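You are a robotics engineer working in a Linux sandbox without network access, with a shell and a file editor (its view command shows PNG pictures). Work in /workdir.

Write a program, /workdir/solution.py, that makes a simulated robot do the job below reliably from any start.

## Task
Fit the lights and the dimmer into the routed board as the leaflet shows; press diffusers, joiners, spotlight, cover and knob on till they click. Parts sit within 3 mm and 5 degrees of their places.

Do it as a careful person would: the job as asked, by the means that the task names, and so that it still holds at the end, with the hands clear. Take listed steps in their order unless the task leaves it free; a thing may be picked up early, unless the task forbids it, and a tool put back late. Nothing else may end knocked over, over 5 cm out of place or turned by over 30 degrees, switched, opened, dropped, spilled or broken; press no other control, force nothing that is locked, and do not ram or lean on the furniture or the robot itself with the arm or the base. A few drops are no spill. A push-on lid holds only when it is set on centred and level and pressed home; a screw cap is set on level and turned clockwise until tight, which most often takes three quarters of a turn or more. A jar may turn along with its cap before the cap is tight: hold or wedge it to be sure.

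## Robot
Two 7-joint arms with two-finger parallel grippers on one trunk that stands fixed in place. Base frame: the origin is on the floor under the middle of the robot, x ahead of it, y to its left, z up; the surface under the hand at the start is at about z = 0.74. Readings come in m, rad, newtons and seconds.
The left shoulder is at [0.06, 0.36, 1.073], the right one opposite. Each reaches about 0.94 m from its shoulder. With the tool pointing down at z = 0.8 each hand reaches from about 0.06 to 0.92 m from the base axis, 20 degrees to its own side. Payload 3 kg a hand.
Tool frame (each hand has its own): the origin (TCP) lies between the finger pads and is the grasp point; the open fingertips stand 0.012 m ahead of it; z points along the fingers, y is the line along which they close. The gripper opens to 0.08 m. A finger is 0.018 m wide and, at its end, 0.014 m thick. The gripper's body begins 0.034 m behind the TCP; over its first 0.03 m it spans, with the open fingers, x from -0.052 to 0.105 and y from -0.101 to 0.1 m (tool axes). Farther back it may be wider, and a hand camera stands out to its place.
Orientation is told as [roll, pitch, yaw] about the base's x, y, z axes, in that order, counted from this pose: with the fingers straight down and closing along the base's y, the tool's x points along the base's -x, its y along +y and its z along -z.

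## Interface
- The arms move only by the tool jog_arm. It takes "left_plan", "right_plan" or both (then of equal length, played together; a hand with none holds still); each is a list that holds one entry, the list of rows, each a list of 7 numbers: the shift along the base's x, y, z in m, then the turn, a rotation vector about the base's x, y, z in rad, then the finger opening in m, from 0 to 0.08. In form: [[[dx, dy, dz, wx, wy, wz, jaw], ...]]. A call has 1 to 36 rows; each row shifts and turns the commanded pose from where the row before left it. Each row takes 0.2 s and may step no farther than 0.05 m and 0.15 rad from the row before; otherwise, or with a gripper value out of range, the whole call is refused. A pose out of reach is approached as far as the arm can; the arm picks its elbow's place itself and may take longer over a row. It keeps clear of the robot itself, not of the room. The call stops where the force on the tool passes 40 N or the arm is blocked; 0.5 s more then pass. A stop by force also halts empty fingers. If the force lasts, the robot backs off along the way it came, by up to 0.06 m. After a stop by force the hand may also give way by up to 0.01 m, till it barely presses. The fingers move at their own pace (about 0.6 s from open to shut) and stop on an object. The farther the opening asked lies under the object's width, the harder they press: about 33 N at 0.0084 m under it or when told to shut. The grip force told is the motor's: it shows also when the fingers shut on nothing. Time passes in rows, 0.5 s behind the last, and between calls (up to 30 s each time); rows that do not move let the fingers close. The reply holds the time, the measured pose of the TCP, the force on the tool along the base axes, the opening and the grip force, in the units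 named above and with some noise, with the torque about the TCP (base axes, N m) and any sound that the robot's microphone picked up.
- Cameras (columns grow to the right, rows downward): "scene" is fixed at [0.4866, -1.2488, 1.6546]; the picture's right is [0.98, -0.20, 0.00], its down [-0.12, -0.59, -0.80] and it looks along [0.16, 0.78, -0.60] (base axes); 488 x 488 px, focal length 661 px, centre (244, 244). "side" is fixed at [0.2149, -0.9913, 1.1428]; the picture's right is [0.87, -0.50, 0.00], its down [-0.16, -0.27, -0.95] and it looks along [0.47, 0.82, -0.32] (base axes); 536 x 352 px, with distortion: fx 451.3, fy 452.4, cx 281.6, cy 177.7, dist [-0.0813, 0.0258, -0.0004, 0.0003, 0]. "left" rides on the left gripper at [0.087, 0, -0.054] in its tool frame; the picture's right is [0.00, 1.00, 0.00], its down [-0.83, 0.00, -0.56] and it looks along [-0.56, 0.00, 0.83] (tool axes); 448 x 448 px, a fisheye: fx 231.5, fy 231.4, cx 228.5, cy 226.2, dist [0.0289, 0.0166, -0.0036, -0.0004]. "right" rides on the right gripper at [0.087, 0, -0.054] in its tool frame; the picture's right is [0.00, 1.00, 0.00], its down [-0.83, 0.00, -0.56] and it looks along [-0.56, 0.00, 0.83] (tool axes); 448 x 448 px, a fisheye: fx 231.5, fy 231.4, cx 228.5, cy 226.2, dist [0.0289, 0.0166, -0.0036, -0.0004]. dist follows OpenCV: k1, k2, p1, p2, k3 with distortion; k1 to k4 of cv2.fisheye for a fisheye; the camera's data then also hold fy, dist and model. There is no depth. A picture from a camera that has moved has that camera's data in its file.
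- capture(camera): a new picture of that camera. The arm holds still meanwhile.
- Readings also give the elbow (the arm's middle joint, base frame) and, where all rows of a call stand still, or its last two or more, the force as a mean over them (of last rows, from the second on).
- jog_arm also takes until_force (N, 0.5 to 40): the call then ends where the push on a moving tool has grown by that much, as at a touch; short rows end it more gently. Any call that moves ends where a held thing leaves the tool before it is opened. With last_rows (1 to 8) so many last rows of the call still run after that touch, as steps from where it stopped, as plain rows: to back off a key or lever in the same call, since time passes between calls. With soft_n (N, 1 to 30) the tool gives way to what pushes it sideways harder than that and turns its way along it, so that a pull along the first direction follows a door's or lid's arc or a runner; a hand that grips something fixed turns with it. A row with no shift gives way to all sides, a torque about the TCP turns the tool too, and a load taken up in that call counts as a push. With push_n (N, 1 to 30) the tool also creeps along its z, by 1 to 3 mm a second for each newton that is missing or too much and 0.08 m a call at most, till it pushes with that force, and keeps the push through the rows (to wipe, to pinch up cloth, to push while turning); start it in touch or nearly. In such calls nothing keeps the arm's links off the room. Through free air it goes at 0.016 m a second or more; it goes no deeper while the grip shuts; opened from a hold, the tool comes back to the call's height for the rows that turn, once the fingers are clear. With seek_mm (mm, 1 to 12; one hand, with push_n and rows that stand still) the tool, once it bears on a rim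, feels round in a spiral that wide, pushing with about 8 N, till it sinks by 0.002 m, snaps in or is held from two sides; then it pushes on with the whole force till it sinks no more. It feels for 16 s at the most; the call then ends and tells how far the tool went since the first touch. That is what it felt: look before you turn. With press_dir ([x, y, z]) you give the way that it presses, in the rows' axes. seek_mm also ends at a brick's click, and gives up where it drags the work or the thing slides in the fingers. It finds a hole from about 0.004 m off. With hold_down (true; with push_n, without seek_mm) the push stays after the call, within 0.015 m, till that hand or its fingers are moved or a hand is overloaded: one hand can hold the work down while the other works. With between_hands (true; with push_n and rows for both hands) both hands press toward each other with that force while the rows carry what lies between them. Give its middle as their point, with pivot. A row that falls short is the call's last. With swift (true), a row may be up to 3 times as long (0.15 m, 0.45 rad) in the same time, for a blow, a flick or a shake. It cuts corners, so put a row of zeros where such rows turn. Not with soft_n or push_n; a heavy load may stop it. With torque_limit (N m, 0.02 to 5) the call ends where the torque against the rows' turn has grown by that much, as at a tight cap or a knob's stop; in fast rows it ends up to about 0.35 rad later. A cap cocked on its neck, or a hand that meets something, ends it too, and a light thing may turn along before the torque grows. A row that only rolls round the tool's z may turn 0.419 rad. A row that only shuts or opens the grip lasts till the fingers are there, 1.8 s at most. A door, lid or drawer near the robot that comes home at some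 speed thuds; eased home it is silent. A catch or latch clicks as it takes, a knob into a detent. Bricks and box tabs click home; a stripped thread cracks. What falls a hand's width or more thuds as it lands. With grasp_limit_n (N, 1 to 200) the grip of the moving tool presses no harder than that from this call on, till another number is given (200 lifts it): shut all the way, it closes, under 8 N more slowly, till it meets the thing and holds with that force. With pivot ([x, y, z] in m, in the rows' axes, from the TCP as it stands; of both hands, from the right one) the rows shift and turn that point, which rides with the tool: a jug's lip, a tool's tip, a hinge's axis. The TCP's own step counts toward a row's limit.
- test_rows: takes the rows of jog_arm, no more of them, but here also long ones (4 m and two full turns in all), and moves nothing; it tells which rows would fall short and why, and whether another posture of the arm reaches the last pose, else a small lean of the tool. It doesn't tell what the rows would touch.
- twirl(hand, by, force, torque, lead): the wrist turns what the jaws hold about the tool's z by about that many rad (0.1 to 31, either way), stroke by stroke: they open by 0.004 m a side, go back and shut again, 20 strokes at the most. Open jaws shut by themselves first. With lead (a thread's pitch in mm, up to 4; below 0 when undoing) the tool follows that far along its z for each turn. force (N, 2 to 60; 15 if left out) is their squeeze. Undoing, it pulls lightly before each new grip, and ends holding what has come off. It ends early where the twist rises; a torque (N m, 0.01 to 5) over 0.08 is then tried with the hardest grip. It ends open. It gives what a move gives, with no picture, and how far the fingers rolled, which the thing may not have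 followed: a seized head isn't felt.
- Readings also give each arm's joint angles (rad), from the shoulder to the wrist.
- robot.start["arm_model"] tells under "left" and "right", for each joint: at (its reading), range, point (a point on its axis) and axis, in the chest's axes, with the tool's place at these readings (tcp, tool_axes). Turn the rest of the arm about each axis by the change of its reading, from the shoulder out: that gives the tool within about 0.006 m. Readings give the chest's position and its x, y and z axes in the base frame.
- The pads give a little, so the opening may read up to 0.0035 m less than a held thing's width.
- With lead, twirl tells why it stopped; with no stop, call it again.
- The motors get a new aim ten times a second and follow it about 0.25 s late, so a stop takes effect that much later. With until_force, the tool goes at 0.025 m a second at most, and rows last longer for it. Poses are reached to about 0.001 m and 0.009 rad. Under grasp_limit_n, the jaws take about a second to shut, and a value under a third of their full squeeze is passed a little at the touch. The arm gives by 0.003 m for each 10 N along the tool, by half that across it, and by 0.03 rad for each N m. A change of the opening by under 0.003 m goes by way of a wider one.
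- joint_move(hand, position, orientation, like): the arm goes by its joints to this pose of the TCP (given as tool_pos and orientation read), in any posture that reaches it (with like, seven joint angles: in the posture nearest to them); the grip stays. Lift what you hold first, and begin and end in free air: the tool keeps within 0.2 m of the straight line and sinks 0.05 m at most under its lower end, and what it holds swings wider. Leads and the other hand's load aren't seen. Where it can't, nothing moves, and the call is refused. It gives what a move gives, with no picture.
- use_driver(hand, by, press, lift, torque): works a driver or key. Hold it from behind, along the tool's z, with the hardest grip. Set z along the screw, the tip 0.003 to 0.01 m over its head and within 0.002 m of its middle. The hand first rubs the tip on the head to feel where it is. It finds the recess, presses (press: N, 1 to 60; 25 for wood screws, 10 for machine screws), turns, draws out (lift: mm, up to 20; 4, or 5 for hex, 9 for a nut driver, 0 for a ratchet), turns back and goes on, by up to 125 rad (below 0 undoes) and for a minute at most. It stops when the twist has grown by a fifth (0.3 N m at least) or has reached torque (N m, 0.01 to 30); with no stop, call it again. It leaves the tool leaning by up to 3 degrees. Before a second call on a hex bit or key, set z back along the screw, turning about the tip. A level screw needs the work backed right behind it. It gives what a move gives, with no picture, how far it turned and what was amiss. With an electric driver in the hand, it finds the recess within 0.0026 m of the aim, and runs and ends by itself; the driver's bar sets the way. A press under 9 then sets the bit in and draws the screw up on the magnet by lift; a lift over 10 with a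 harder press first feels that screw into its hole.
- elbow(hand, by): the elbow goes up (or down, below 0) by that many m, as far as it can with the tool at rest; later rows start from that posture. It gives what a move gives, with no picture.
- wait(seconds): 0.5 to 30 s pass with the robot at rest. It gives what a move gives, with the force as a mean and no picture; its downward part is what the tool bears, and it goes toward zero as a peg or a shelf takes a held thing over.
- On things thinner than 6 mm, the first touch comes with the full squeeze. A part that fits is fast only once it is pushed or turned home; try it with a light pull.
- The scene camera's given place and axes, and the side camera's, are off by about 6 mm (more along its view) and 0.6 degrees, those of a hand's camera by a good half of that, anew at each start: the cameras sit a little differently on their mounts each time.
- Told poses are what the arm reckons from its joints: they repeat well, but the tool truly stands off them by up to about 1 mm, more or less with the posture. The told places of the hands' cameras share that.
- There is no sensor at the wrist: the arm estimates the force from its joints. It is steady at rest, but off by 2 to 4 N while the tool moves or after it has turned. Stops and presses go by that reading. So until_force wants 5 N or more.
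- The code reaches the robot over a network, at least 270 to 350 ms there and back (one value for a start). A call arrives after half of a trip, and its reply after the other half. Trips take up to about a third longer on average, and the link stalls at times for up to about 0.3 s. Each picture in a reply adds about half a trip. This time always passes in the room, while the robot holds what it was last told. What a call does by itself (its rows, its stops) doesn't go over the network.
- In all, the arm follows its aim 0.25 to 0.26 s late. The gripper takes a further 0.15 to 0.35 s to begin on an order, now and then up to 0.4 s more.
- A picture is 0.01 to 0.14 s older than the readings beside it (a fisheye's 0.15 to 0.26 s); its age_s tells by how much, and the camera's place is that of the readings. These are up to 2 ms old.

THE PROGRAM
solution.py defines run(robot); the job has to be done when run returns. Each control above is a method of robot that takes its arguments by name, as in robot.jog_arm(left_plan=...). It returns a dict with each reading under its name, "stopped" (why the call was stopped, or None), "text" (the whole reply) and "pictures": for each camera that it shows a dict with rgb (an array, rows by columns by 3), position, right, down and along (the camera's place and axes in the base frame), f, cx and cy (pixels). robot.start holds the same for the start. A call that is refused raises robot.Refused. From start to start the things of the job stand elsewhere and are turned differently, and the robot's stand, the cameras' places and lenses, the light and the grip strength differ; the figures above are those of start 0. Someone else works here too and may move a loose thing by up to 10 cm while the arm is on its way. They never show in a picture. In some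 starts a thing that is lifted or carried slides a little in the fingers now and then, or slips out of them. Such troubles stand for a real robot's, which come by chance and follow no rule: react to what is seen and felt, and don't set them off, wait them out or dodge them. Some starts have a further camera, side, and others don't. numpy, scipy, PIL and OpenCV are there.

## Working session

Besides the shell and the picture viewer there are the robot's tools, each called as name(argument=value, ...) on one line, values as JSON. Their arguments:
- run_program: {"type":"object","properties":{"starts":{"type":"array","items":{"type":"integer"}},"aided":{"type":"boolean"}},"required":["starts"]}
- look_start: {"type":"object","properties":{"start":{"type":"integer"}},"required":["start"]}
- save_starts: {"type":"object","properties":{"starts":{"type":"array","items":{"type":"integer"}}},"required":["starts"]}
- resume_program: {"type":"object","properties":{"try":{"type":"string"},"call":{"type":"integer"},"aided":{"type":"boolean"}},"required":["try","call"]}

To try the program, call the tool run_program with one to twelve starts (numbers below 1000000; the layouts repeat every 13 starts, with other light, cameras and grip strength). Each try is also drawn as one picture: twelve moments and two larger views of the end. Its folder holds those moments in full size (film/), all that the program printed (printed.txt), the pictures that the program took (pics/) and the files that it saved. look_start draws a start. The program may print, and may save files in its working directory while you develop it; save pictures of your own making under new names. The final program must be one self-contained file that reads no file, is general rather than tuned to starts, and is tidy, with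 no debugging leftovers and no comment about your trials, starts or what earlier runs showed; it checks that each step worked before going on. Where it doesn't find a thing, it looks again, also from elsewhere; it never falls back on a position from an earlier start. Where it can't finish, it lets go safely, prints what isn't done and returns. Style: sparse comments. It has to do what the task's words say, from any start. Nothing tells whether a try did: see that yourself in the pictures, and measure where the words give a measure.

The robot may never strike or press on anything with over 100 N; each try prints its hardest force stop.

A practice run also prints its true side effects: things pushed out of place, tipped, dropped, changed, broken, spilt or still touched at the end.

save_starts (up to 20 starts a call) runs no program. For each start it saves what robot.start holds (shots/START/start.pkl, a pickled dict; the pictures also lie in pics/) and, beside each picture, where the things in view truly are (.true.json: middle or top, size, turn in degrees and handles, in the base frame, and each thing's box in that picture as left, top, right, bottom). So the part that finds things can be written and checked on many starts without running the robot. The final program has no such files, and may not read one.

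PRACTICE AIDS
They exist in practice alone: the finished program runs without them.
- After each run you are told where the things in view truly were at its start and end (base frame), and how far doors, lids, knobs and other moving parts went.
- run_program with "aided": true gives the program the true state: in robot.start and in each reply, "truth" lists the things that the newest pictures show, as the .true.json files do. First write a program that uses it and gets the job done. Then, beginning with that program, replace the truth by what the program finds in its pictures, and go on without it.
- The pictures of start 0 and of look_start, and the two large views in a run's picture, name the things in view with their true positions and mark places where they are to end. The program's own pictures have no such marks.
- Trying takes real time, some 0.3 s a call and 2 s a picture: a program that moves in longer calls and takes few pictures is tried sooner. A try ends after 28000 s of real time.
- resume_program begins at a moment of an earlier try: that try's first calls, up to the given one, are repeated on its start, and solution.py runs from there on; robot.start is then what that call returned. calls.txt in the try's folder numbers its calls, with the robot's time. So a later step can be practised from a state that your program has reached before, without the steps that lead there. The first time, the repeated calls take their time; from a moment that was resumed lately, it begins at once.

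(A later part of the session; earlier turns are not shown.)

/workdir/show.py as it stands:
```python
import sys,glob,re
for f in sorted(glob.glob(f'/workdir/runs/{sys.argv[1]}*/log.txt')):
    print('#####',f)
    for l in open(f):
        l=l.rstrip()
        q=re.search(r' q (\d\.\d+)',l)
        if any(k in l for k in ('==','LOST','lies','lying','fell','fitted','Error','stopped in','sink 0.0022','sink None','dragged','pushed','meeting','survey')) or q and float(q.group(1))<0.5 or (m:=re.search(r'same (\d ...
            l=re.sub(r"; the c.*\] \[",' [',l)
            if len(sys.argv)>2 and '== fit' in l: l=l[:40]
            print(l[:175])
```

```bash
cd /workdir; ls runs/020_start39 | head; python show.py 020 s | grep -v '== fit'
```

```text
calls.txt
film
film.png
log.pkl
log.txt
pics
printed.txt
solution.py
##### /workdir/runs/020_start39/log.txt
  65.5 survey []
  65.5 == set down short diffuser R c4.5 lean 20 (0.606 0.046 h-173)>(0.634 -0.308 h175) strain 0.00 0.00
  96.8 == pull board R c0.0 lean 10 (0.689 -0.081 h-95)>(0.589 -0.081 h-95) strain 0.00 0.00
 246.9   v30 lying short light bar sup 0.78 ev 148 at [0.656, -0.212, 0.762] levels [0.754, 0.764, 0.754] truth d [-0.3  0.2 -0.4] tilt 0/0
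 252.1 == stand up short light bar R c4.0 lean 0 (0.656 -0.212 h-5)>- strain 0.00 0.00
 310.6   v39 lying short light bar sup 0.77 ev 151 at [0.803, -0.332, 0.748] levels [0.74] truth d [ 0.1  0.1 -0.3] tilt 0/0
 377.2   v47 lying short light bar sup 0.70 ev 129 at [0.655, -0.212, 0.762] levels [0.754, 0.764, 0.754] truth d [ 0.1  0.2 -0.3] tilt 0/0
 382.4 == stand up short light bar R c4.0 lean 0 (0.655 -0.212 h-6)>- strain 0.00 0.00
 431.8   v56 lying short light bar sup 0.75 ev 146 at [0.802, -0.331, 0.748] levels [0.74] truth d [-0.7  0.5 -0.3] tilt 0/0
 514.7   v69 hand same 0.74 [-0.   0.  -0.1 -0.   0.1 -0. ] slid 0.88 [-0.1  0.  -2.4 -0.   0.5  0.1] truth d [-0.  -0.4  2.9] tilt 0/0
 546.8   v72 hand same 0.63 [ 0.7  0.  -0.3 -0.   0.2  0. ] slid 0.79 [-0.3  0.  -2.9 -0.   1.   0. ] truth d [0.3 0.2 2.7] tilt 1/0
 754.6   v94 hand same 0.79 [-0.2 -0.   0.2  0.  -0.1  0. ] slid 0.90 [-0.5 -0.1  0.2  0.   2.6 -0. ] truth d [-0.7  0.4  0.6] tilt 0/0
 784.8     pushed off [ 1.9 -1.6  0.6  0.2 -0.  -0.1] Fz 1.1 [-6.5  2.8  1.1] gap 0.0798
all parts fitted
##### /workdir/runs/020_start41/log.txt
  63.0 survey []
  63.0 == pull board R c0.0 lean 10 (0.587 -0.038 h-88)>(0.517 -0.038 h-88) strain 0.00 0.00
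 243.3   v31 hand same 0.89 [-0.5  0.  -0.1 -0.   0.1  0. ] slid 0.97 [-0.4 -0.  -1.6 -0.   0.9  0. ] truth d [-1.3 -0.3  1.6] tilt 0/0
 291.7   v35 confirm spotlight q 0.41 seen 0.45 at [0.7344, -0.2163, 0.7402] yaw -0.0 truth d [-1.6 -6.3  0.2] tilt 0/0
 312.2 == set down joiner R c5.8 lean 20 (0.827 -0.456 h-45)>(0.650 0.120 h2) strain 0.00 0.00
 382.4   v45 confirm joiner q 0.43 seen 1.00 at [0.9343, -0.3568, 0.7399] yaw 0.0 truth d [-0.7 -0.8 -0.1] tilt 0/0
 387.5   v46 gripped joiner q 0.44 seen 0.77 at [0.9347, -0.3568, 0.74] yaw 0.0 truth d [-0.2 -0.8 -0. ] tilt 0/0
 392.4   v47 hand same 0.74 [-0.1  0.   0.1 -0.   0.  -0. ] slid 0.83 [-3.8  0.  -5.3 -0.   4.3 -0. ] truth d [-0.3 -0.3 -0.5] tilt 0/0
 394.1   v48 hand same 0.81 [-0.  0. -0. -0.  0.  0.] slid 0.87 [-1.9  0.  -1.6 -0.   4.1  0. ] truth d [-1.9  1.3 -5.3] tilt 4/0
 441.5     sink 0.0022 off [-0.  -0.6  1.   0.3  0.2  0. ] Fz 2.7 [-2.3 -1.7  3.9] gap 0.0528
 528.8   v62 hand same 0.78 [ 0.1 -0.  -0.2  0.  -0.1 -0. ] slid 0.97 [-0.2 -0.1 -1.6  0.  -0.5 -0. ] truth d [-0.8 -0.3 -0.2] tilt 0/0
 556.0     pushed off [ 1.6 -0.5  0.4  0.   0.   0.2] Fz 0.6 [-6.8 -1.4  0.6] gap 0.0798
all parts fitted
##### /workdir/runs/020_start42/log.txt
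  65.6 survey []
  65.6 == set down joiner R c4.3 lean 20 (0.592 -0.134 h-60)>(0.602 -0.257 h-72) strain 0.00 0.00
  93.3 == set down long diffuser L c5.2 lean 20 (0.633 0.092 h85)>(0.674 0.375 h153) strain 0.00 0.00
 118.7 == pull board L c0.0 lean 10 (0.706 0.004 h93)>(0.576 0.004 h93) strain 0.08 0.00
 186.6   v28 hand same 0.60 [ 0.1  0.  -0.4 -0.   0.1 -0. ] slid 0.77 [-0.1  0.1 -2.7 -0.   0.5 -0. ] truth d [-0.1  1.4  1.9] tilt 0/0
 227.5   v30 lying medium light bar sup 0.74 ev 168 at [0.668, -0.113, 0.762] levels [0.754, 0.764, 0.754] truth d [ 1.2  0.7 -0.1] tilt 0/0
 233.3 == stand up medium light bar R c4.0 lean 0 (0.669 -0.113 h-175)>- strain 0.00 0.00
 289.8   v39 lying medium light bar sup 0.70 ev 157 at [0.698, -0.376, 0.748] levels [0.74] truth d [ 0.  -0.  -0.3] tilt 0/0
 510.1   v66 confirm dimmer knob q 0.00 seen 0.00 at [0.6616, -0.281, 0.74] yaw 0.0 truth d [1.6 1.  0. ] tilt 0/0
 592.9 == drag dimmer cover R c5.7 lean 40 (0.924 -0.343 h-21)>(0.837 -0.368 h-21) strain 0.63 0.58
 612.2     dragged off [ 1.5  2.3 -0.1  0.1 -0.2  0.3] Fz 6.4 [ 3.5 -0.3 10.7] gap 0.0000
 643.2   v78 lying dimmer cover sup 0.68 ev 126 at [0.835, -0.361, 0.748] levels [0.74] truth d [-0.1  0.1  0.7] tilt 0/0
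 718.9     pushed off [ 0.1 -0.8 -0.2  0.1 -0.  -0.1] Fz 0.3 [-7.3  0.9  0.3] gap 0.0799
all parts fitted
##### /workdir/runs/020_start44/log.txt
  64.3 survey []
  64.3 == set down joiner R c4.2 lean 20 (0.625 -0.191 h-105)>(0.626 -0.264 h-105) strain 0.00 0.00
  91.9 == set down joiner R c4.3 lean 20 (0.600 -0.083 h135)>(0.690 -0.272 h120) strain 0.00 0.00
 112.4 == pull board R c0.0 lean 10 (0.693 -0.038 h-90)>(0.563 -0.038 h-90) strain 0.00 0.00
 263.4 == drag medium diffuser L c6.7 lean 40 (0.907 0.223 h21)>(0.820 0.344 h21) strain 0.60 0.63
 282.6     dragged off [ 0.1 -3.1 -0.4 -0.5  0.  -0.1] Fz 6.2 [-3.3 -6.   5.9] gap 0.0000
 310.9   v39 lying medium diffuser sup 0.83 ev 178 at [0.825, 0.331, 0.747] levels [0.74] truth d [ 0.5  0.4 -0.3] tilt 0/0
 376.5   v49 confirm joiner q 0.33 seen 1.00 at [0.688, -0.2721, 0.7399] yaw -14.8 truth d [-1.  -1.1 -0.1] tilt 0/0
 413.1   v51 lying joiner sup 0.18 ev -31 at [0.833, -0.263, 0.773] levels [0.74, 0.762] truth d [143.5   8.4  22.2] tilt 0/154
 438.2   v55 lying joiner sup 0.21 ev -27 at [0.583, -0.218, 0.75] levels [0.74, 0.764] truth d [-44.1  46.7  -1.1] tilt 0/85
 443.2   v59 confirm joiner q 0.42 seen 1.00 at [0.6271, -0.2655, 0.7401] yaw 0.6 truth d [ 0.1 -0.5  0.1] tilt 0/0
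 471.8   v60 lying joiner sup 0.66 ev 87 at [0.689, -0.271, 0.751] levels [0.74] truth d [-0.4  0.3  0.4] tilt 0/0
 480.1   v64 confirm joiner q 0.38 seen 1.00 at [0.6886, -0.2708, 0.7405] yaw -0.0 truth d [-0.4  0.2  0.5] tilt 0/0
 694.2     pushed off [ 2.1  0.   0.7  0.2 -0.1  0.2] Fz 3.4 [-5.5 -1.7  3.4] gap 0.0799
all parts fitted
##### /workdir/runs/020_start46/log.txt
  67.0 survey []
  67.0 == set down joiner R c4.2 lean 20 (0.620 -0.149 h-90)>(0.658 -0.263 h-103) strain 0.00 0.00
  95.6 == set down long diffuser R c4.9 lean 20 (0.620 0.014 h-90)>(0.602 -0.487 h-88) strain 0.00 0.00
 112.8   v18 hand same 0.43 [-0.1 -0.1 -0.1  0.   0.3 -0.1] slid 0.89 [-1.1 -0.  -0.8  0.   4.7  0. ] truth d [0.3 0.2 0.5] tilt 6/1
 118.2 == pull board R c0.0 lean 10 (0.696 -0.040 h-88)>(0.566 -0.040 h-88) strain 0.00 0.00
 182.9   v26 confirm medium diffuser q 0.00 seen 0.00 at [0.7912, 0.2586, 0.7399] yaw 6.6 truth d [0.2 0.6 0.2] tilt 0/0
 229.1   v32 hand same 0.59 [-0.3 -0.   0.1  0.   0.2 -0. ] slid 0.65 [-1.7 -0.1 -1.5  0.   2.3 -0. ] truth d [ 0.5  0.7 -0.2] tilt 0/1
 263.0   v35 gripped long diffuser q 0.43 seen 0.56 at [0.6004, -0.4873, 0.7401] yaw 93.8 truth d [ -2.5  -0.3 -11.6] tilt 7/0
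 269.7   v36 hand same 0.46 [-0.1  0.   0.1  0.   0.1  0.1] slid 0.53 [-0.8  0.3  3.6 -0.   1.5  0.1] truth d [ -1.8   0.1 -11.2] tilt 7/0
 320.9   v40 lying long diffuser sup 0.80 ev 222 at [0.81, -0.238, 0.746] levels [0.74] truth d [ 0.2  0.4 -0.6] tilt 0/0
 465.9   v58 confirm joiner q 0.03 seen 1.00 at [0.6182, -0.3222, 0.7401] yaw 0.0 truth d [16.2 64.8  0.1] tilt 0/0
 501.0   v60 lying joiner sup 0.73 ev 105 at [0.602, -0.387, 0.751] levels [0.74] truth d [-0.4  0.2  0.3] tilt 0/0
 703.0     pushed off [ 1.1  0.4  0.   0.2 -0.1  0.2] Fz 3.2 [-6.6 -1.3  3.2] gap 0.0796
all parts fitted
##### /workdir/runs/020_start47/log.txt
  64.5 survey []
  64.5 == pull board R c0.0 lean 10 (0.662 -0.046 h-94)>(0.577 -0.046 h-94) strain 0.00 0.00
 107.2   v15 gripped long light bar q 0.38 seen 0.60 at [0.7926, 0.1516, 0.7399] yaw 1.6 truth d [62.6  1.6 -0.1] tilt 0/0
 112.1   v16 hand same 0.33 [-0.1 -0.2 -0.   0.   0.1 -0.2] slid 0.39 [-2.2 -0.3 -2.8  0.   2.7 -0.2] truth d [ 4.5 62.9 -0.5] tilt 0/0
 119.9   v18 hand same 0.31 [ 0.  -0.1 -0.1  0.   0.  -0. ] slid 0.33 [-0.9 -0.2 -1.3  0.   0.8 -0. ] truth d [-62.5   5.2  -0.2] tilt 0/0
 148.5   v20 lying long light bar sup 0.77 ev 295 at [0.753, 0.278, 0.748] levels [0.74] truth d [-0.3  0.1 -0.3] tilt 0/0
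 189.9 == drag medium light bar L c7.1 lean 40 (0.932 0.304 h11)>(0.819 0.379 h11) strain 0.78 0.81
 211.7     dragged off [ 0.3  0.  -2.9 -0.1 -0.6  0. ] Fz 6.0 [2.2 1.1 5.3] gap 0.0000
 244.6   v31 lying medium light bar sup 0.74 ev 174 at [0.815, 0.379, 0.748] levels [0.74] truth d [-0.   0.  -0.1] tilt 0/0
 305.8     sink 0.0022 off [ 0.4  0.2 -0.5 -0.1  0.1 -0.2] Fz 0.3 [ 0.  -0.7  0.6] gap 0.0173
 460.3 == drag joiner R c6.3 lean 40 (0.912 -0.463 h-52)>(0.864 -0.427 h-52) strain 0.92 0.00
 478.7     dragged off [ 0.9  0.7 -0.2  0.2 -0.6 -0.1] Fz 4.7 [ 2.3 -2.4  8.2] gap 0.0000
 507.9   v60 lying joiner sup 0.34 ev -2 at [0.761, -0.263, 0.751] levels [0.76, 0.74, 0.778] truth d [166.7 -90.  -14.1] tilt 0/118
 530.5   v65 lying joiner sup 0.64 ev 65 at [0.865, -0.428, 0.751] levels [0.74] truth d [-0.4 -0.   0.3] tilt 0/0
 585.3     sink 0.0022 off [-0.3 -0.   0.7  0.3  0.5  0. ] Fz -1.5 [-0.2  2.8 -1.5] gap 0.0520
 671.2   v84 hand same 0.87 [ 0.1 -0.   0.1  0.  -0.1  0. ] slid 0.93 [ 0.9  0.   0.8  0.  -1.   0. ] truth d [ 0.6 -0.1 -0.5] tilt 0/0
 697.4     pushed off [ 1.6 -1.2  0.5  0.1 -0.1  0.1] Fz 1.1 [-8.1  0.1  1.1] gap 0.0800
all parts fitted
```

```bash
cd /workdir && ls && wc -l src/*.py && cat src/f_job.py
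```

```text
ba.pkl
ba.py
build.py
crops.py
dev.py
ed.py
exp.py
exps
fing.py
hand.py
he.py
lay.py
lib.py
lib0.py
montage.py
pics
runs
shots
show.py
solution.py
src
src_v1
start0
sv.py
sv2.py
sv3.py
t1.py
t10.py
t11.py
t12.py
t13.py
t14.py
t15.py
t2.py
t3.py
t4.py
t5.py
t6.py
t7.py
t8.py
t9.py
v
   243 src/a_geom.py
   201 src/b_vision.py
   342 src/c_find.py
   582 src/d_plan.py
   108 src/e_arm.py
   587 src/f_job.py
    73 src/z_dev.py
  2136 total


# ---------------------------------------------------------------- the job

# x, distance to the arm's side of the board, z, heading (left arm) and lean
SURVEY = [(0.68, 0.33, 0.94, 180, 0), (0.73, 0.04, 0.92, 180, 0), (0.73, 0.06, 0.88, 90, 5),
          (0.72, 0.03, 0.90, 0, 20), (0.66, 0.28, 0.92, 0, 15), (0.80, 0.33, 0.92, 0, 25)]
OVERVIEW = Grid((0.45, -0.75), (1.1, 0.65), 0.002)
HOVER = 0.04


class Job:
    def __init__(self, robot):
        self.robot = robot
        self.arms = [Arm(robot, "left"), Arm(robot, "right")]
        self.scene = Scene([arm.reach for arm in self.arms])
        self.open = np.ones(OVERVIEW.size, np.float32)
        self.board_home = None

    # moving about

    def fly(self, arm, goal, jaw=None, part=None, hold=None):
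        """Takes the hand, and the part that it holds, over everything to the goal."""
        load = apply(hold, part.shape.skin) if part else None
        terrain = self.scene.terrain([part])
        return arm.arrive(route(arm.reach, arm.aim, arm.joints[6], goal, terrain, max(arm.gap, jaw or 0), load), jaw)

    def park(self, arm):
        if not self.fly(arm, arm.parking):
            arm.unwind()
        arm.parked = True

    def travel(self, arm, goal, jaw=None, part=None, hold=None):
        """Flies to the goal with the other arm out of the way; if stopped, once more from higher up."""
        for other in self.arms:
            if other is not arm and not other.parked:
                self.park(other)
        if self.fly(arm, goal, jaw, part, hold):
            return True
        arm.arrive([arm.raised(0.06)])
        if not part:
            self.park(arm)
            arm.unwind()
        return self.fly(arm, goal, jaw, part, hold)

    # looking

    def survey(self, views):
        """Finds the board, calibrates both hand cameras on it and maps the table."""
        scene, board = self.scene, find_board(views) if views else None
        for arm, y in zip(self.arms * 2, (0.02, -0.05, 0.2, -0.25)):
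            if board is None:
                self.travel(arm, tool_at((0.72, y, 0.94), np.pi, 0))
                board = find_board([arm.look()])
        if board is None:
            return False
        views = []
        for arm in self.arms:
            own = []
            for x, aside, z, heading, lean in SURVEY:
                self.travel(arm, tool_at((x, board[1, 3] + aside * arm.side, z), heading * DEG * arm.side, lean * DEG))
                own.append(arm.look())
            board = calibrate(arm.mount, own, board)
            if board is None:
                return False
            views += own
        scene.board = levelled(board, TABLE)
        self.map_table(views)
        return True

    def map_table(self, views):
        scene, board = self.scene, self.scene.board
        maps, cells = colour_maps(views, OVERVIEW, board), OVERVIEW.index(MAP.points())
        red = cv2.morphologyEx((maps["red"] > 0.5).astype(np.uint8), cv2.MORPH_OPEN, disc(0.012, OVERVIEW))
        rig = np.maximum.accumulate(red[:, ::-1], 1)[:, ::-1] * (OVERVIEW.points()[..., 1] < board[1, 3] - 0.3)
        scene.fixed[cv2.dilate(rig.astype(np.uint8), disc(0.008, OVERVIEW))[cells] > 0] = TABLE + 0.13
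        leaflet = find_leaflet(maps, OVERVIEW, board)
        scene.add_leaflet(flat(board[0, 3] + 0.16, board[1, 3], TABLE) if leaflet is None else leaflet)
        table = table_top(maps, OVERVIEW, board)
        scene.table = table[cells]
        self.open = cv2.dilate(table.astype(np.uint8), disc(0.02, OVERVIEW))
        self.open *= (scene.fixed < TABLE + 0.001)[MAP.index(OVERVIEW.points())]
        maps["open"] *= self.open * ~OVERVIEW.footprint(apply(board, BOARD.hull), 0.004)
        find_parts(scene.parts, views, maps, OVERVIEW, board)

    def confirm(self, part, view):
        """Refines a loose part's place, or forgets it if the view shows that it isn't there."""
        views = [view.without(self.scene.bodies([part]))]
        fit = fit_shape(part.shape, part.pose, views, standing(part.shape, 3), np.eye(4))
        quality = fit.support * likeness(part, fit.pose, views)
        log_fit("confirm", part, fit, quality)  # DEV
        if fit.seen > 0.6 and quality < 0.36:
            part.forget()
        elif fit.seen > 0.6 or quality > 0.55:
            spin = rotvec(fit.pose[:3, :3] @ part.pose[:3, :3].T)[2]
            part.pose = frame(np.r_[fit.pose[:2, 3], part.pose[2, 3]], turn(spin * UP) @ part.pose[:3, :3])

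    def vantage(self, point, away, side, arms):
        """The easiest arm and tool pose from which a hand camera sees the point from about that side."""
        heading, lean, angle = corners(np.arange(24) * 15 * DEG, LEANS, np.array([19, 32, 45]) * DEG).T
        tools = tool_at(point, heading, lean)
        sight = tools[:, :3, 2] * np.cos(angle)[:, None] - tools[:, :3, 0] * np.sin(angle)[:, None]
        tools[:, :3, 3] -= sight * away + tools[:, :3, :3] @ arms[0].mount.told[:3, 3]
        terrain = self.scene.terrain()
        blocked = np.maximum(terrain.sink(tools, BODY, True), terrain.sink(tools, finger_points(0.08), True)) > -0.012
        costs = [3 * arm.reach.strain(tools) ** 4 + 20 * sight @ unit(side) + 100 * blocked + 0.5 * arm.parked
                 + 0.1 * abs(arm.reach.posture(tools)[2] - arm.joints[6]) + 2 * (angle - 19 * DEG) for arm in arms]
        arm, best = np.unravel_index(np.argmin(costs), np.shape(costs))
        return arms[arm], tools[best]

    def look_at(self, point, away=0.22, side=UP, arms=None):
        arm, tool = self.vantage(point, away, side, arms or self.arms)
        self.travel(arm, tool, 0.08)
        return arm.look()

    def masked(self, part, views):
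        """The views with the known parts blanked that could be taken for this one, unless it may lie on them."""
        alike = [other for other in self.scene.known() if {*other.colours} & {*part.colours}]
        if part.base in alike and part.base.seated and likeness(part.base, part.base.pose, views) < 0.8:
            alike.remove(part.base)
        return [view.without([other.hull for other in alike]) for view in views]

    def identify(self, part, place, views):
        """The lost part, this one or one like it, that the views show at a place, and its fit."""
        scene, views = self.scene, self.masked(part, views)
        lost = [other for other in scene.parts if other.pose is None]
        ground = scene.terrain(lost).height[MAP.footprint(apply(place, part.shape.hull), 0.005)]
        heights, counts = np.unique(ground.round(3), return_counts=True)
        seat = (scene.board @ part.seat)[:3, 3]
        levels = [*heights[np.argsort(-counts)[:3]]] + [seat[2]] * int(norm(seat[:2] - place[:2, 3]) < 0.02)
        fits = {other: lying(other.shape, place, views, levels) for other in lost
                if other is part or other.colours == part.colours and other.shape is not part.shape}
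        found = max(fits, key=lambda other: fits[other].evidence)
        log_lying(found, fits[found], place, views, levels)  # DEV
        return found if fits[found].evidence > 0 and right_hue(found, fits[found].pose, views) else None, fits[found]

    def inspect(self, part, place, arm):
        """Looks at a place from all sides, and gives a pose to the lost part that lies there."""
        views = [self.look_at(apply(place, [0.4 * part.shape.length * part.shape.slim * x, 0, 0]), 0.15,
                              place[:3, :3] @ [x, y, 1.4], [arm]) for x, y in ((0, 1), (1, 0), (0, -1), (-1, 0))]
        found, fit = self.identify(part, place, views)
        if found and fit.support > 0.4:
            found.pose = fit.pose

    def leads(self, part, view, untried):
        """The places in a view where the lost part may lie, the likeliest first."""
        board, leads = self.scene.board, []
        maps = colour_maps(self.masked(part, [view]), OVERVIEW, board)
        maps["open"] *= untried * (maps["seen"] > 0.1)
        for _, x, y, yaw in blobs(part, maps, OVERVIEW):
            found, fit = self.identify(part, flat(x, y, rest_height(board, (x, y, 0)) + 0.01, yaw), [view])
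            if found:
                place = flat(*apply(fit.pose, found.shape.middle), yaw_of(fit.pose) if part.shape.slim else yaw)
                leads.append((fit.evidence * fit.support, place))
        return [place for _, place in sorted(leads, key=lambda lead: -lead[0])]

    def search(self, part):
        """Looks for a part, first where it was last, then all over the table."""
        scene = self.scene
        untried = self.open * scene.table[MAP.index(OVERVIEW.points())]
        points = corners((0.64, 0.82), scene.board[1, 3] + np.array([-0.42, -0.26, 0, 0.22, 0.36]), (TABLE,))
        last = points[8 if part.shape.slim else 1] if part.last is None else part.last
        for point in [last, *sorted(points + RANDOM.normal(0, 0.015, points.shape), key=lambda point: norm(point - last))]:
            view = self.look_at(np.r_[point[:2], TABLE], side=RANDOM.normal(UP, 0.15 * part.searches))
            for other in scene.known():
                if not other.seated and norm(other.centre - point) < 0.15:
                    self.confirm(other, view)
            for place in self.leads(part, view, untried)[:2]:
                self.inspect(part, place, next(arm for arm in self.arms if arm.mount is view.mount))
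                if part.pose is not None:
                    return
                untried[OVERVIEW.footprint(apply(place, part.shape.hull))] = 0
        part.searches += 1

    def find_lost(self):
        for _, part in itertools.product(range(SEARCHES + 1), self.scene.parts):
            if part.pose is None and part.searches < SEARCHES:
                self.search(part)

    def board_in(self, view):
        """The board as this view shows it, with the small errors of the arm's reckoning in it."""
        scene = self.scene
        for doubt, search in ((1.5, (6,)), (6, (24, 10, 4))):
            fit = fit_shape(BOARD, scene.board, [view.without(scene.bodies())],
                            (doubt, doubt, 0.6, 0.25, 0.25, 0.4 * doubt), search=search)
            log_fit("board", None, fit, fit.support)  # DEV
            if fit.support > 0.55:
                scene.move_board(levelled(fit.pose, TABLE))
                return fit.pose
        return None

    def follow_board(self, view):
        """Finds the board again, also if it has been shifted far."""
        scene, before = self.scene, self.scene.board
        if self.board_in(view) is not None:
            return True
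        for guess in guess_board([view]):
            scene.move_board(guess)
            if norm(guess[:2, 3] - before[:2, 3]) < 0.15 and self.board_in(view) is not None:
                return True
            scene.move_board(before)
        return False

    def check_board(self):
        return any(self.follow_board(self.look_at(self.scene.board[:3, 3], away, (0, aside, 1)))
                   for away, aside in ((0.26, 0), (0.3, 0.3), (0.3, -0.3)))

    # picking up and putting down

    def approach(self, arm, move):
        """Goes over the part and has a close look; gives the move's start pose for where the part truly is."""
        part, before = move.part, move.part.pose
        if not self.travel(arm, shifted(move.start, UP * HOVER), move.width + 0.02):
            return None
        view = arm.look()
        for other in self.scene.known():
            if not other.seated and distance(other.hull, apply(before, part.shape.hull)) < 0.035:
                self.confirm(other, view)
        if part.pose is None or norm(part.pose[:3, 3] - before[:3, 3]) > 0.008:
            return None
        return part.pose @ inv(before) @ move.start

    def pick(self, arm, move):
        """Grips the part and gives its pose in the tool frame."""
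        part, tool = move.part, self.approach(arm, move)
        room = -1 if tool is None else self.scene.terrain([part]).room(tool[None], move.width)[0]
        if room < ROOMS[1]:
            return None
        opening = min(move.width + 2 * max(room - 0.0015, 0.0015), 0.08)
        hold, doubt = inv(tool) @ part.pose, 1 if upright(part.pose) else 3
        part.forget()
        if arm.follow([shifted(tool, UP * 0.025), tool], opening, speed=0.025, until_force=10) and arm.close_on(move.width):
            part.pushed = False
            return self.as_gripped(arm, part, inv(arm.tool) @ tool @ hold, doubt)
        self.release(arm, opening)
        return None

    def as_gripped(self, arm, part, hold, doubt):
        """Measures a fresh hold, starting from the pose into which the pads have pushed the part."""
        view, hold = arm.look(), between_pads(part.shape, hold)
        spread = (doubt, 0.8, 0.4 * doubt, 0.4 * doubt, 0.6 * doubt ** 2, 0.5)
        fit = fit_shape(part.shape, view.tool @ hold, [view.without(self.scene.bodies([part]))], spread,
                        flat(0, 0, 0, heading_of(view.tool)), search=(6 * doubt, 4))
        log_fit("gripped", part, fit, fit.support)  # DEV
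        return inv(view.tool) @ fit.pose if fit.support > 0.4 else hold

    def in_hand(self, part, hold, view):
        """The part's pose in the tool frame, if it is seen; between flat pads it can only slide and pitch."""
        axes, pose = flat(0, 0, 0, heading_of(view.tool)), view.tool @ hold
        same = fit_shape(part.shape, pose, [view], (0.6, 0.15, 0.4, 0.1, 0.5, 0.15), axes, (3,))
        slid = fit_shape(part.shape, pose, [view], (4, 0.3, 4, 0.1, 6, 0.2), axes, (20, 8, 4))
        log_hand(part, view, hold, same, slid)  # DEV
        fit = slid if slid.support > same.support + 0.05 else same
        return inv(view.tool) @ fit.pose if fit.support > 0.42 else None

    def release(self, arm, gap):
        eased = arm.raised(-0.0003)
        arm.follow([eased] if eased[2, 3] > arm.aim[2, 3] + 0.001 else [], speed=0.04)
        arm.follow([arm.aim, shifted(arm.aim, UP * 0.015), shifted(arm.aim, UP * HOVER)], gap, speed=0.08)

    def set_down(self, arm, part, hold, place, gap):
        """Carries the part to a free place and lowers it till it touches; True if it was seen to be upright."""
        if not self.travel(arm, shifted(place @ inv(hold), UP * 0.012), None, part, hold):
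            place = levelled(arm.tool @ hold, rest_height(self.scene.board, arm.tool[:3, 3]))
        seen = self.in_hand(part, hold, arm.look())
        hold = hold if seen is None else seen
        tool = shifted(arm.tool, UP * (rest_height(self.scene.board, place[:3, 3]) + 0.0005
                                       - apply(arm.tool @ hold, part.shape.hull)[:, 2].min()))
< truncated lines 320-322 >
... 3]))
        self.release(arm, gap)
        return seen is not None and tilt_of(pose) < 8 * DEG

    def stand_up(self, arm, part, hold):
        """Puts a held part down upright; the other hand takes it over where one hand can't turn it that far."""
        rest = stance(part.shape, arm.tool, hold, arm.held)
        if rest is None:
            arm, hold = self.hand_over(arm, part, hold)
            rest = stance(part.shape, arm.tool, hold, arm.held)
        if rest is None:
            rest = part.shape.resting((waiting_pose(arm.tool) @ hold)[:3, :3])
        place, gap = self.scene.resting_place(part, arm.reach, rest, hold, arm.held, arm.tool[:3, 3])
        self.set_down(arm, part, hold, place, gap)
        part.forget()

    def hand_over(self, giver, part, hold):
        """Gives the arm that holds the part afterwards, and its hold."""
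        cost, take = best_take(part, hold, giver.held)
        if not np.isfinite(cost):
            return giver, hold
        taker, between = self.arms[giver.side > 0], hold @ take
        tools = meeting(self.scene.reaches, between if giver.side > 0 else inv(between))
        given, taken = tools[::giver.side]
        opening, width = part.shape.width + 0.008, giver.held
        ready = self.travel(giver, waiting_pose(given), None, part, hold) and giver.arrive([backed(given, 0.16), given])
        if ready:
            taken = giver.tool @ between
            ready = (self.fly(taker, waiting_pose(taken), opening) and taker.arrive([backed(taken, 0.16), backed(taken, 0.04)]))
            log_meeting(giver, taker, part, hold)  # DEV
            ready = ready and taker.arrive([taken], speed=0.025, until_force=10) and taker.close_on(part.shape.width)
        keeper, other = (taker, giver) if ready else (giver, taker)
        if not other.parked:
            other.open(width + 0.008 if ready else opening)
            other.arrive([backed(other.tool, 0.04)], speed=0.05)
            self.withdraw(other, 0.12)
            self.park(other)
        self.withdraw(keeper, 0.04)
        return keeper, self.as_gripped(taker, part, inv(take), 2) if ready else hold

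    def withdraw(self, arm, by):
        tool = backed(arm.tool, by)
        arm.arrive([tool, frame(tool[:3, 3], waiting_pose(tool)[:3, :3])])

    # fitting

    def line_up(self, arm, part, hold):
        """Brings the held part just over its seat; gives the hold and the tool pose at which it is home."""
        for _ in range(4):
            view = arm.look()
            seen = self.in_hand(part, hold, view)
            hold = hold if seen is None else seen
            board = self.board_in(view.without([apply(view.tool @ hold, solid.hull) for solid in part.shape.solids]))
            if seen is None or board is None:
                return hold, None
            home = aligned(part.shape, hold, arm.tool, board @ part.seat)
            if self.scene.terrain([part]).sink(shifted(home, UP * part.let_go), finger_points(arm.gap)) > 0.001:
                return hold, None
            if arm.near(shifted(home, UP * (arm.tool - home)[2, 3]), 0.004, 2 * DEG):
                break
            arm.nudge(shifted(home, UP * (part.depth + 0.012)))
        for height in (0.008, 0.005, 0.002):
            if not arm.nudge(shifted(home, UP * (part.depth + height)), until_force=10):
                return hold, None
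            log_step("over", arm, home, arm.force[2])  # DEV
        return hold, home

    def sink_to(self, arm, part, goal, slack):
        """Bears down lightly toward the goal, and feels round if the tool stays above it."""
        free = arm.force[2]  # DEV
        arm.nudge(goal, speed=0.015, rest=2)
        for radius in (0.0012, 0.0022, None):
            log_step("sink %s" % radius, arm, goal, free)  # DEV
            if arm.tool[2, 3] - goal[2, 3] < slack or arm.clicked:
                return True
            if radius:
                arm.wiggle(radius, 0.3 * radius / part.shape.length * (not part.shape.round))
        return False

    def press(self, arm, home, free):
        """Presses harder step by step until it clicks."""
        for below in np.arange(0.002, 0.022, 0.003):
            if arm.clicked or arm.force[2] - free > 22 or not arm.follow([shifted(home, -UP * below)], speed=0.02, rest=2):
                break
            log_step("press", arm, home, free)  # DEV

    def insert(self, arm, part, hold, move):
        arrived = self.travel(arm, shifted(move.end, UP * (part.depth - part.let_go + 0.012)), None, part, hold)
        for _ in range(2 * arrived):
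            hold, home = self.line_up(arm, part, hold)
            if home is None:
                break
            free, arm.sounds = arm.force[2], ""
            if self.sink_to(arm, part, shifted(home, UP * (part.depth - 0.004)), 0.001):
                if part.clicks:
                    self.press(arm, home, free)
                else:
                    arm.follow([shifted(home, UP * part.let_go)], speed=0.015)
                self.release(arm, move.opening)
                return self.settle(arm, part)
            arm.follow([arm.raised(0.012)], speed=0.04)
        arm.arrive([arm.raised(HOVER)])
        self.follow_board(arm.look().without([apply(arm.tool @ hold, part.shape.hull)]))
        self.stand_up(arm, part, hold)
        self.check_seat(part)

    def settle(self, arm, part):
        """Makes sure of a part that has been let go at its seat."""
        part.pose = self.scene.board @ part.seat
        part.seated = arm.clicked or self.touch(arm, part)
        if not part.seated:
            part.forget()
            self.check_seat(part)
        elif not part.clicks:
            self.measure_seat(part, arm.look())

    def check_seat(self, part):
        """After a miss: whether the board, and the part that this one goes on, are still in their places."""
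        self.find_lost()
        if self.check_board() and part.base and part.base.seated:
            fit = self.measure_seat(part.base, self.look_at(part.base.centre, 0.17))
            if fit.seen > 0.6 and fit.support < 0.3:
                part.base.forget()

    def touch(self, arm, part):
        """Feels with shut fingertips whether the part is down in its seat, and helps it home."""
        part.pushed = True
        heading, lean = heading_of(arm.tool), np.arccos(-arm.tool[2, 2].clip(-1, 1))
        tool = fingertips_on(apply(part.pose, UP * part.shape.hull[:, 2].max()), heading, lean)
        down = arm.follow([shifted(tool, UP * 0.025), shifted(tool, UP * 0.012)], 0, speed=0.025, rest=1, until_force=10)
        free = arm.force[2]
        if down:
            down = self.sink_to(arm, part, shifted(tool, -UP * 0.0025), 0.0042) and arm.force[2] - free > 1.5
        if part.clicks and arm.tool[2, 3] - tool[2, 3] < 0.007:
            self.press(arm, tool, free)
            down = arm.clicked or abs(arm.tool[2, 3] - tool[2, 3]) < 0.001
        arm.follow([arm.raised(0.015), arm.raised(HOVER)], speed=0.06)
        arm.open(0.06)
        return down

    def measure_seat(self, base, view):
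        """Moves the seats of the parts that go on a fitted one to where it lies in its pocket."""
        board = self.board_in(view)
        if board is None:
            return Fit(base.pose)
        fit = fit_shape(base.shape, board @ base.seat, [view.without(self.scene.bodies([base]))],
                        (0.6, 0.6, 0.3, 0.1, 0.1, 0.6), search=(5,))
        log_seat(base, fit, board)  # DEV
        for part in self.scene.parts:
            if part.base is base and fit.support > 0.5:
                part.seat = levelled(inv(board) @ fit.pose, part.seat[2, 3])
        return fit

    def push(self, arm, move):
        arm.sounds = ""
        if self.travel(arm, shifted(move.start, UP * HOVER), 0.06) and self.follow_board(arm.look()):
            self.settle(arm, move.part)

    def drag(self, arm, move):
        part, tool = move.part, self.approach(arm, move)
        if tool is None:
            return
        arm.follow([shifted(tool, UP * 0.008)], move.end_gap, rest=4)
        free, shift = arm.force[2], (move.end - move.start)[:3, 3]
        for below in np.arange(0.003, 0.016, 0.002):
            arm.follow([shifted(tool, -UP * below)], speed=0.02, rest=2)
            log_step("drag", arm, tool, free)  # DEV
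            if arm.force[2] - free > 6:
                break
        start = arm.tool
        arm.follow([shifted(arm.aim, shift)], speed=0.025, rest=2)
        log_step("dragged", arm, shifted(tool, shift), free)  # DEV
        part.pose = shifted(part.pose, (arm.tool - start)[:3, 3] * [1, 1, 0])
        part.forget()
        arm.follow([arm.raised(HOVER)], speed=0.06)

    def carry(self, arm, move):
        part, start = move.part, move.part.pose
        try:
            hold = self.pick(arm, move)
            if hold is None:
                return
            if move.kind == "fit":
                self.insert(arm, part, hold, move)
            elif move.kind == "stand up":
                self.stand_up(arm, part, hold)
            elif self.set_down(arm, part, hold, move.end @ inv(move.start) @ start, move.opening):
                self.confirm(part, arm.look())
            else:
                part.forget()
        except Slipped as slip:
            arm = slip.args[0]
            log_lost(arm, part)  # DEV
            part.last, part.pose = arm.tool[:3, 3], None
            for each in self.arms:
                if each.tool[2, 2] > -0.7:
                    self.withdraw(each, 0.12)
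            arm.arrive([arm.raised(HOVER)])

    # the board

    def pull(self, arm, move):
        scene, before = self.scene, self.scene.board
        if not self.travel(arm, shifted(move.start, UP * HOVER), move.width + 0.006):
            return
        if not (self.follow_board(arm.look()) or self.check_board()) or scene.board_off(before) > 0.008:
            return
        tool = scene.board @ inv(before) @ move.start
        if arm.near(shifted(tool, UP * HOVER), 0.01, 5 * DEG) and arm.follow([shifted(tool, UP * 0.02), tool],
                                                                             speed=0.025, until_force=10):
            arm.open(0)
            print("rim gap", arm.gap, move.width)  # DEV
            if abs(arm.gap - move.width) < 0.008:
                start = arm.tool
                self.board_home = scene.board if self.board_home is None else self.board_home
                arm.follow([move.end], speed=0.05, rest=1)
                log_step("pulled", arm, move.end, 0)  # DEV
                scene.move_board(levelled(arm.tool @ inv(start) @ scene.board, TABLE))
        self.release(arm, move.width + 0.005)
        if not self.follow_board(arm.look()):
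            self.check_board()

    def bring_board(self):
        """Gets the board to where all its places are within reach."""
        scene = self.scene
        goal = scene.work_place()
        print("board", scene.board[:2, 3], "to", goal[:2, 3])  # DEV
        for _ in range(16):
            if abs(goal[1, 3] - scene.board[1, 3]) > 0.015 or abs(wrap(yaw_of(goal) - yaw_of(scene.board))) > 5 * DEG:
                goal = scene.work_place()
            if scene.board_off(goal) < 0.01 or not self.perform(scene.toward(goal)):
                return

    def push_board(self, goal):
        """Pushes the board away with both fingertips on its near edge."""
        scene = self.scene
        yaw = wrap(yaw_of(scene.board), np.pi / 2)
        ahead, shift = flat(0, 0, 0, yaw)[:3, 0], goal[:3, 3] - scene.board[:3, 3]
        edge = ((apply(scene.board, BOARD.hull) - scene.board[:3, 3]) @ ahead).min()
        tool = tool_at(scene.board[:3, 3] + ahead * (edge - 0.011) + UP * 0.02, yaw + np.pi, 0)
        arm = min(self.arms, key=lambda arm: arm.reach.strain(shifted(tool, shift)) + 0.01 * arm.parked)
        behind = shifted(tool, -ahead * 0.008)
        if self.travel(arm, shifted(behind, UP * HOVER), 0.08) and arm.follow([behind], speed=0.025, until_force=10):
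            start = arm.tool
            arm.follow([tool, shifted(tool, shift)], speed=0.04, until_force=20)
            log_step("pushed", arm, shifted(tool, shift), 0)  # DEV
            scene.move_board(shifted(scene.board, (arm.tool - start)[:3, 3] * [1, 1, 0] - ahead * 0.01))
            arm.follow([shifted(arm.aim, -ahead * 0.008)])
        arm.follow([arm.raised(HOVER + 0.02)])

    def return_board(self):
        scene, home = self.scene, self.board_home
        for _ in range(3):
            if home is None or not self.check_board() or home[0, 3] - scene.board[0, 3] < 0.015 or scene.in_the_way(home):
                return
            self.push_board(home)

    # the whole job

    def perform(self, move):
        """False if there is no such move."""
        if move.possible:
            log_move(self, move)  # DEV
            if move.part:
                move.part.moves += 1
            action = {"drag": self.drag, "push": self.push, "pull": self.pull}.get(move.kind, self.carry)
            action(self.arms[move.arm], move)
            self.find_lost()
        return move.possible

    def fit(self, part):
        """Works on a part till it is seated. Where no move is left, it looks at the part and the board once more."""
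        stuck = False
        for _ in range(24):
            if part.base and not part.base.seated and part.base.moves < 24:
                self.fit(part.base)
            if part.seated or part.pose is None or part.base and not part.base.seated:
                return
            if not self.perform(self.scene.next_move(part)):
                if stuck:
                    return
                stuck = True
                part.forget()
                self.check_board()
                self.find_lost()
                self.bring_board()

    def work(self):
        pictures = self.robot.start["pictures"]
        if self.survey([View(pictures[arm.name], arm.mount, arm.tool, arm.gap) for arm in self.arms]) or self.survey([]):
            log_survey(self)  # DEV
            self.find_lost()
            self.bring_board()
            for part in self.scene.parts:
                self.fit(part)
            self.return_board()

    def leave(self):
        """Puts down what is still held, clears the hands and tells what isn't done."""
        for arm in self.arms:
            with contextlib.suppress(Slipped, self.robot.Refused):
                if arm.held:
                    arm.follow([arm.raised(TABLE + 0.012 - arm.tool[2, 3])], until_force=8)
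                    self.release(arm, arm.held + 0.012)
                self.park(arm)
        undone = [part.name for part in self.scene.parts if not part.seated]
        print("not fitted: " + ", ".join(undone) if undone else "all parts fitted")


def run(robot):
    job = Job(robot)
    try:
        job.work()
    except robot.Refused as refusal:
        print("stopped:", refusal)
    finally:
        job.leave()
```

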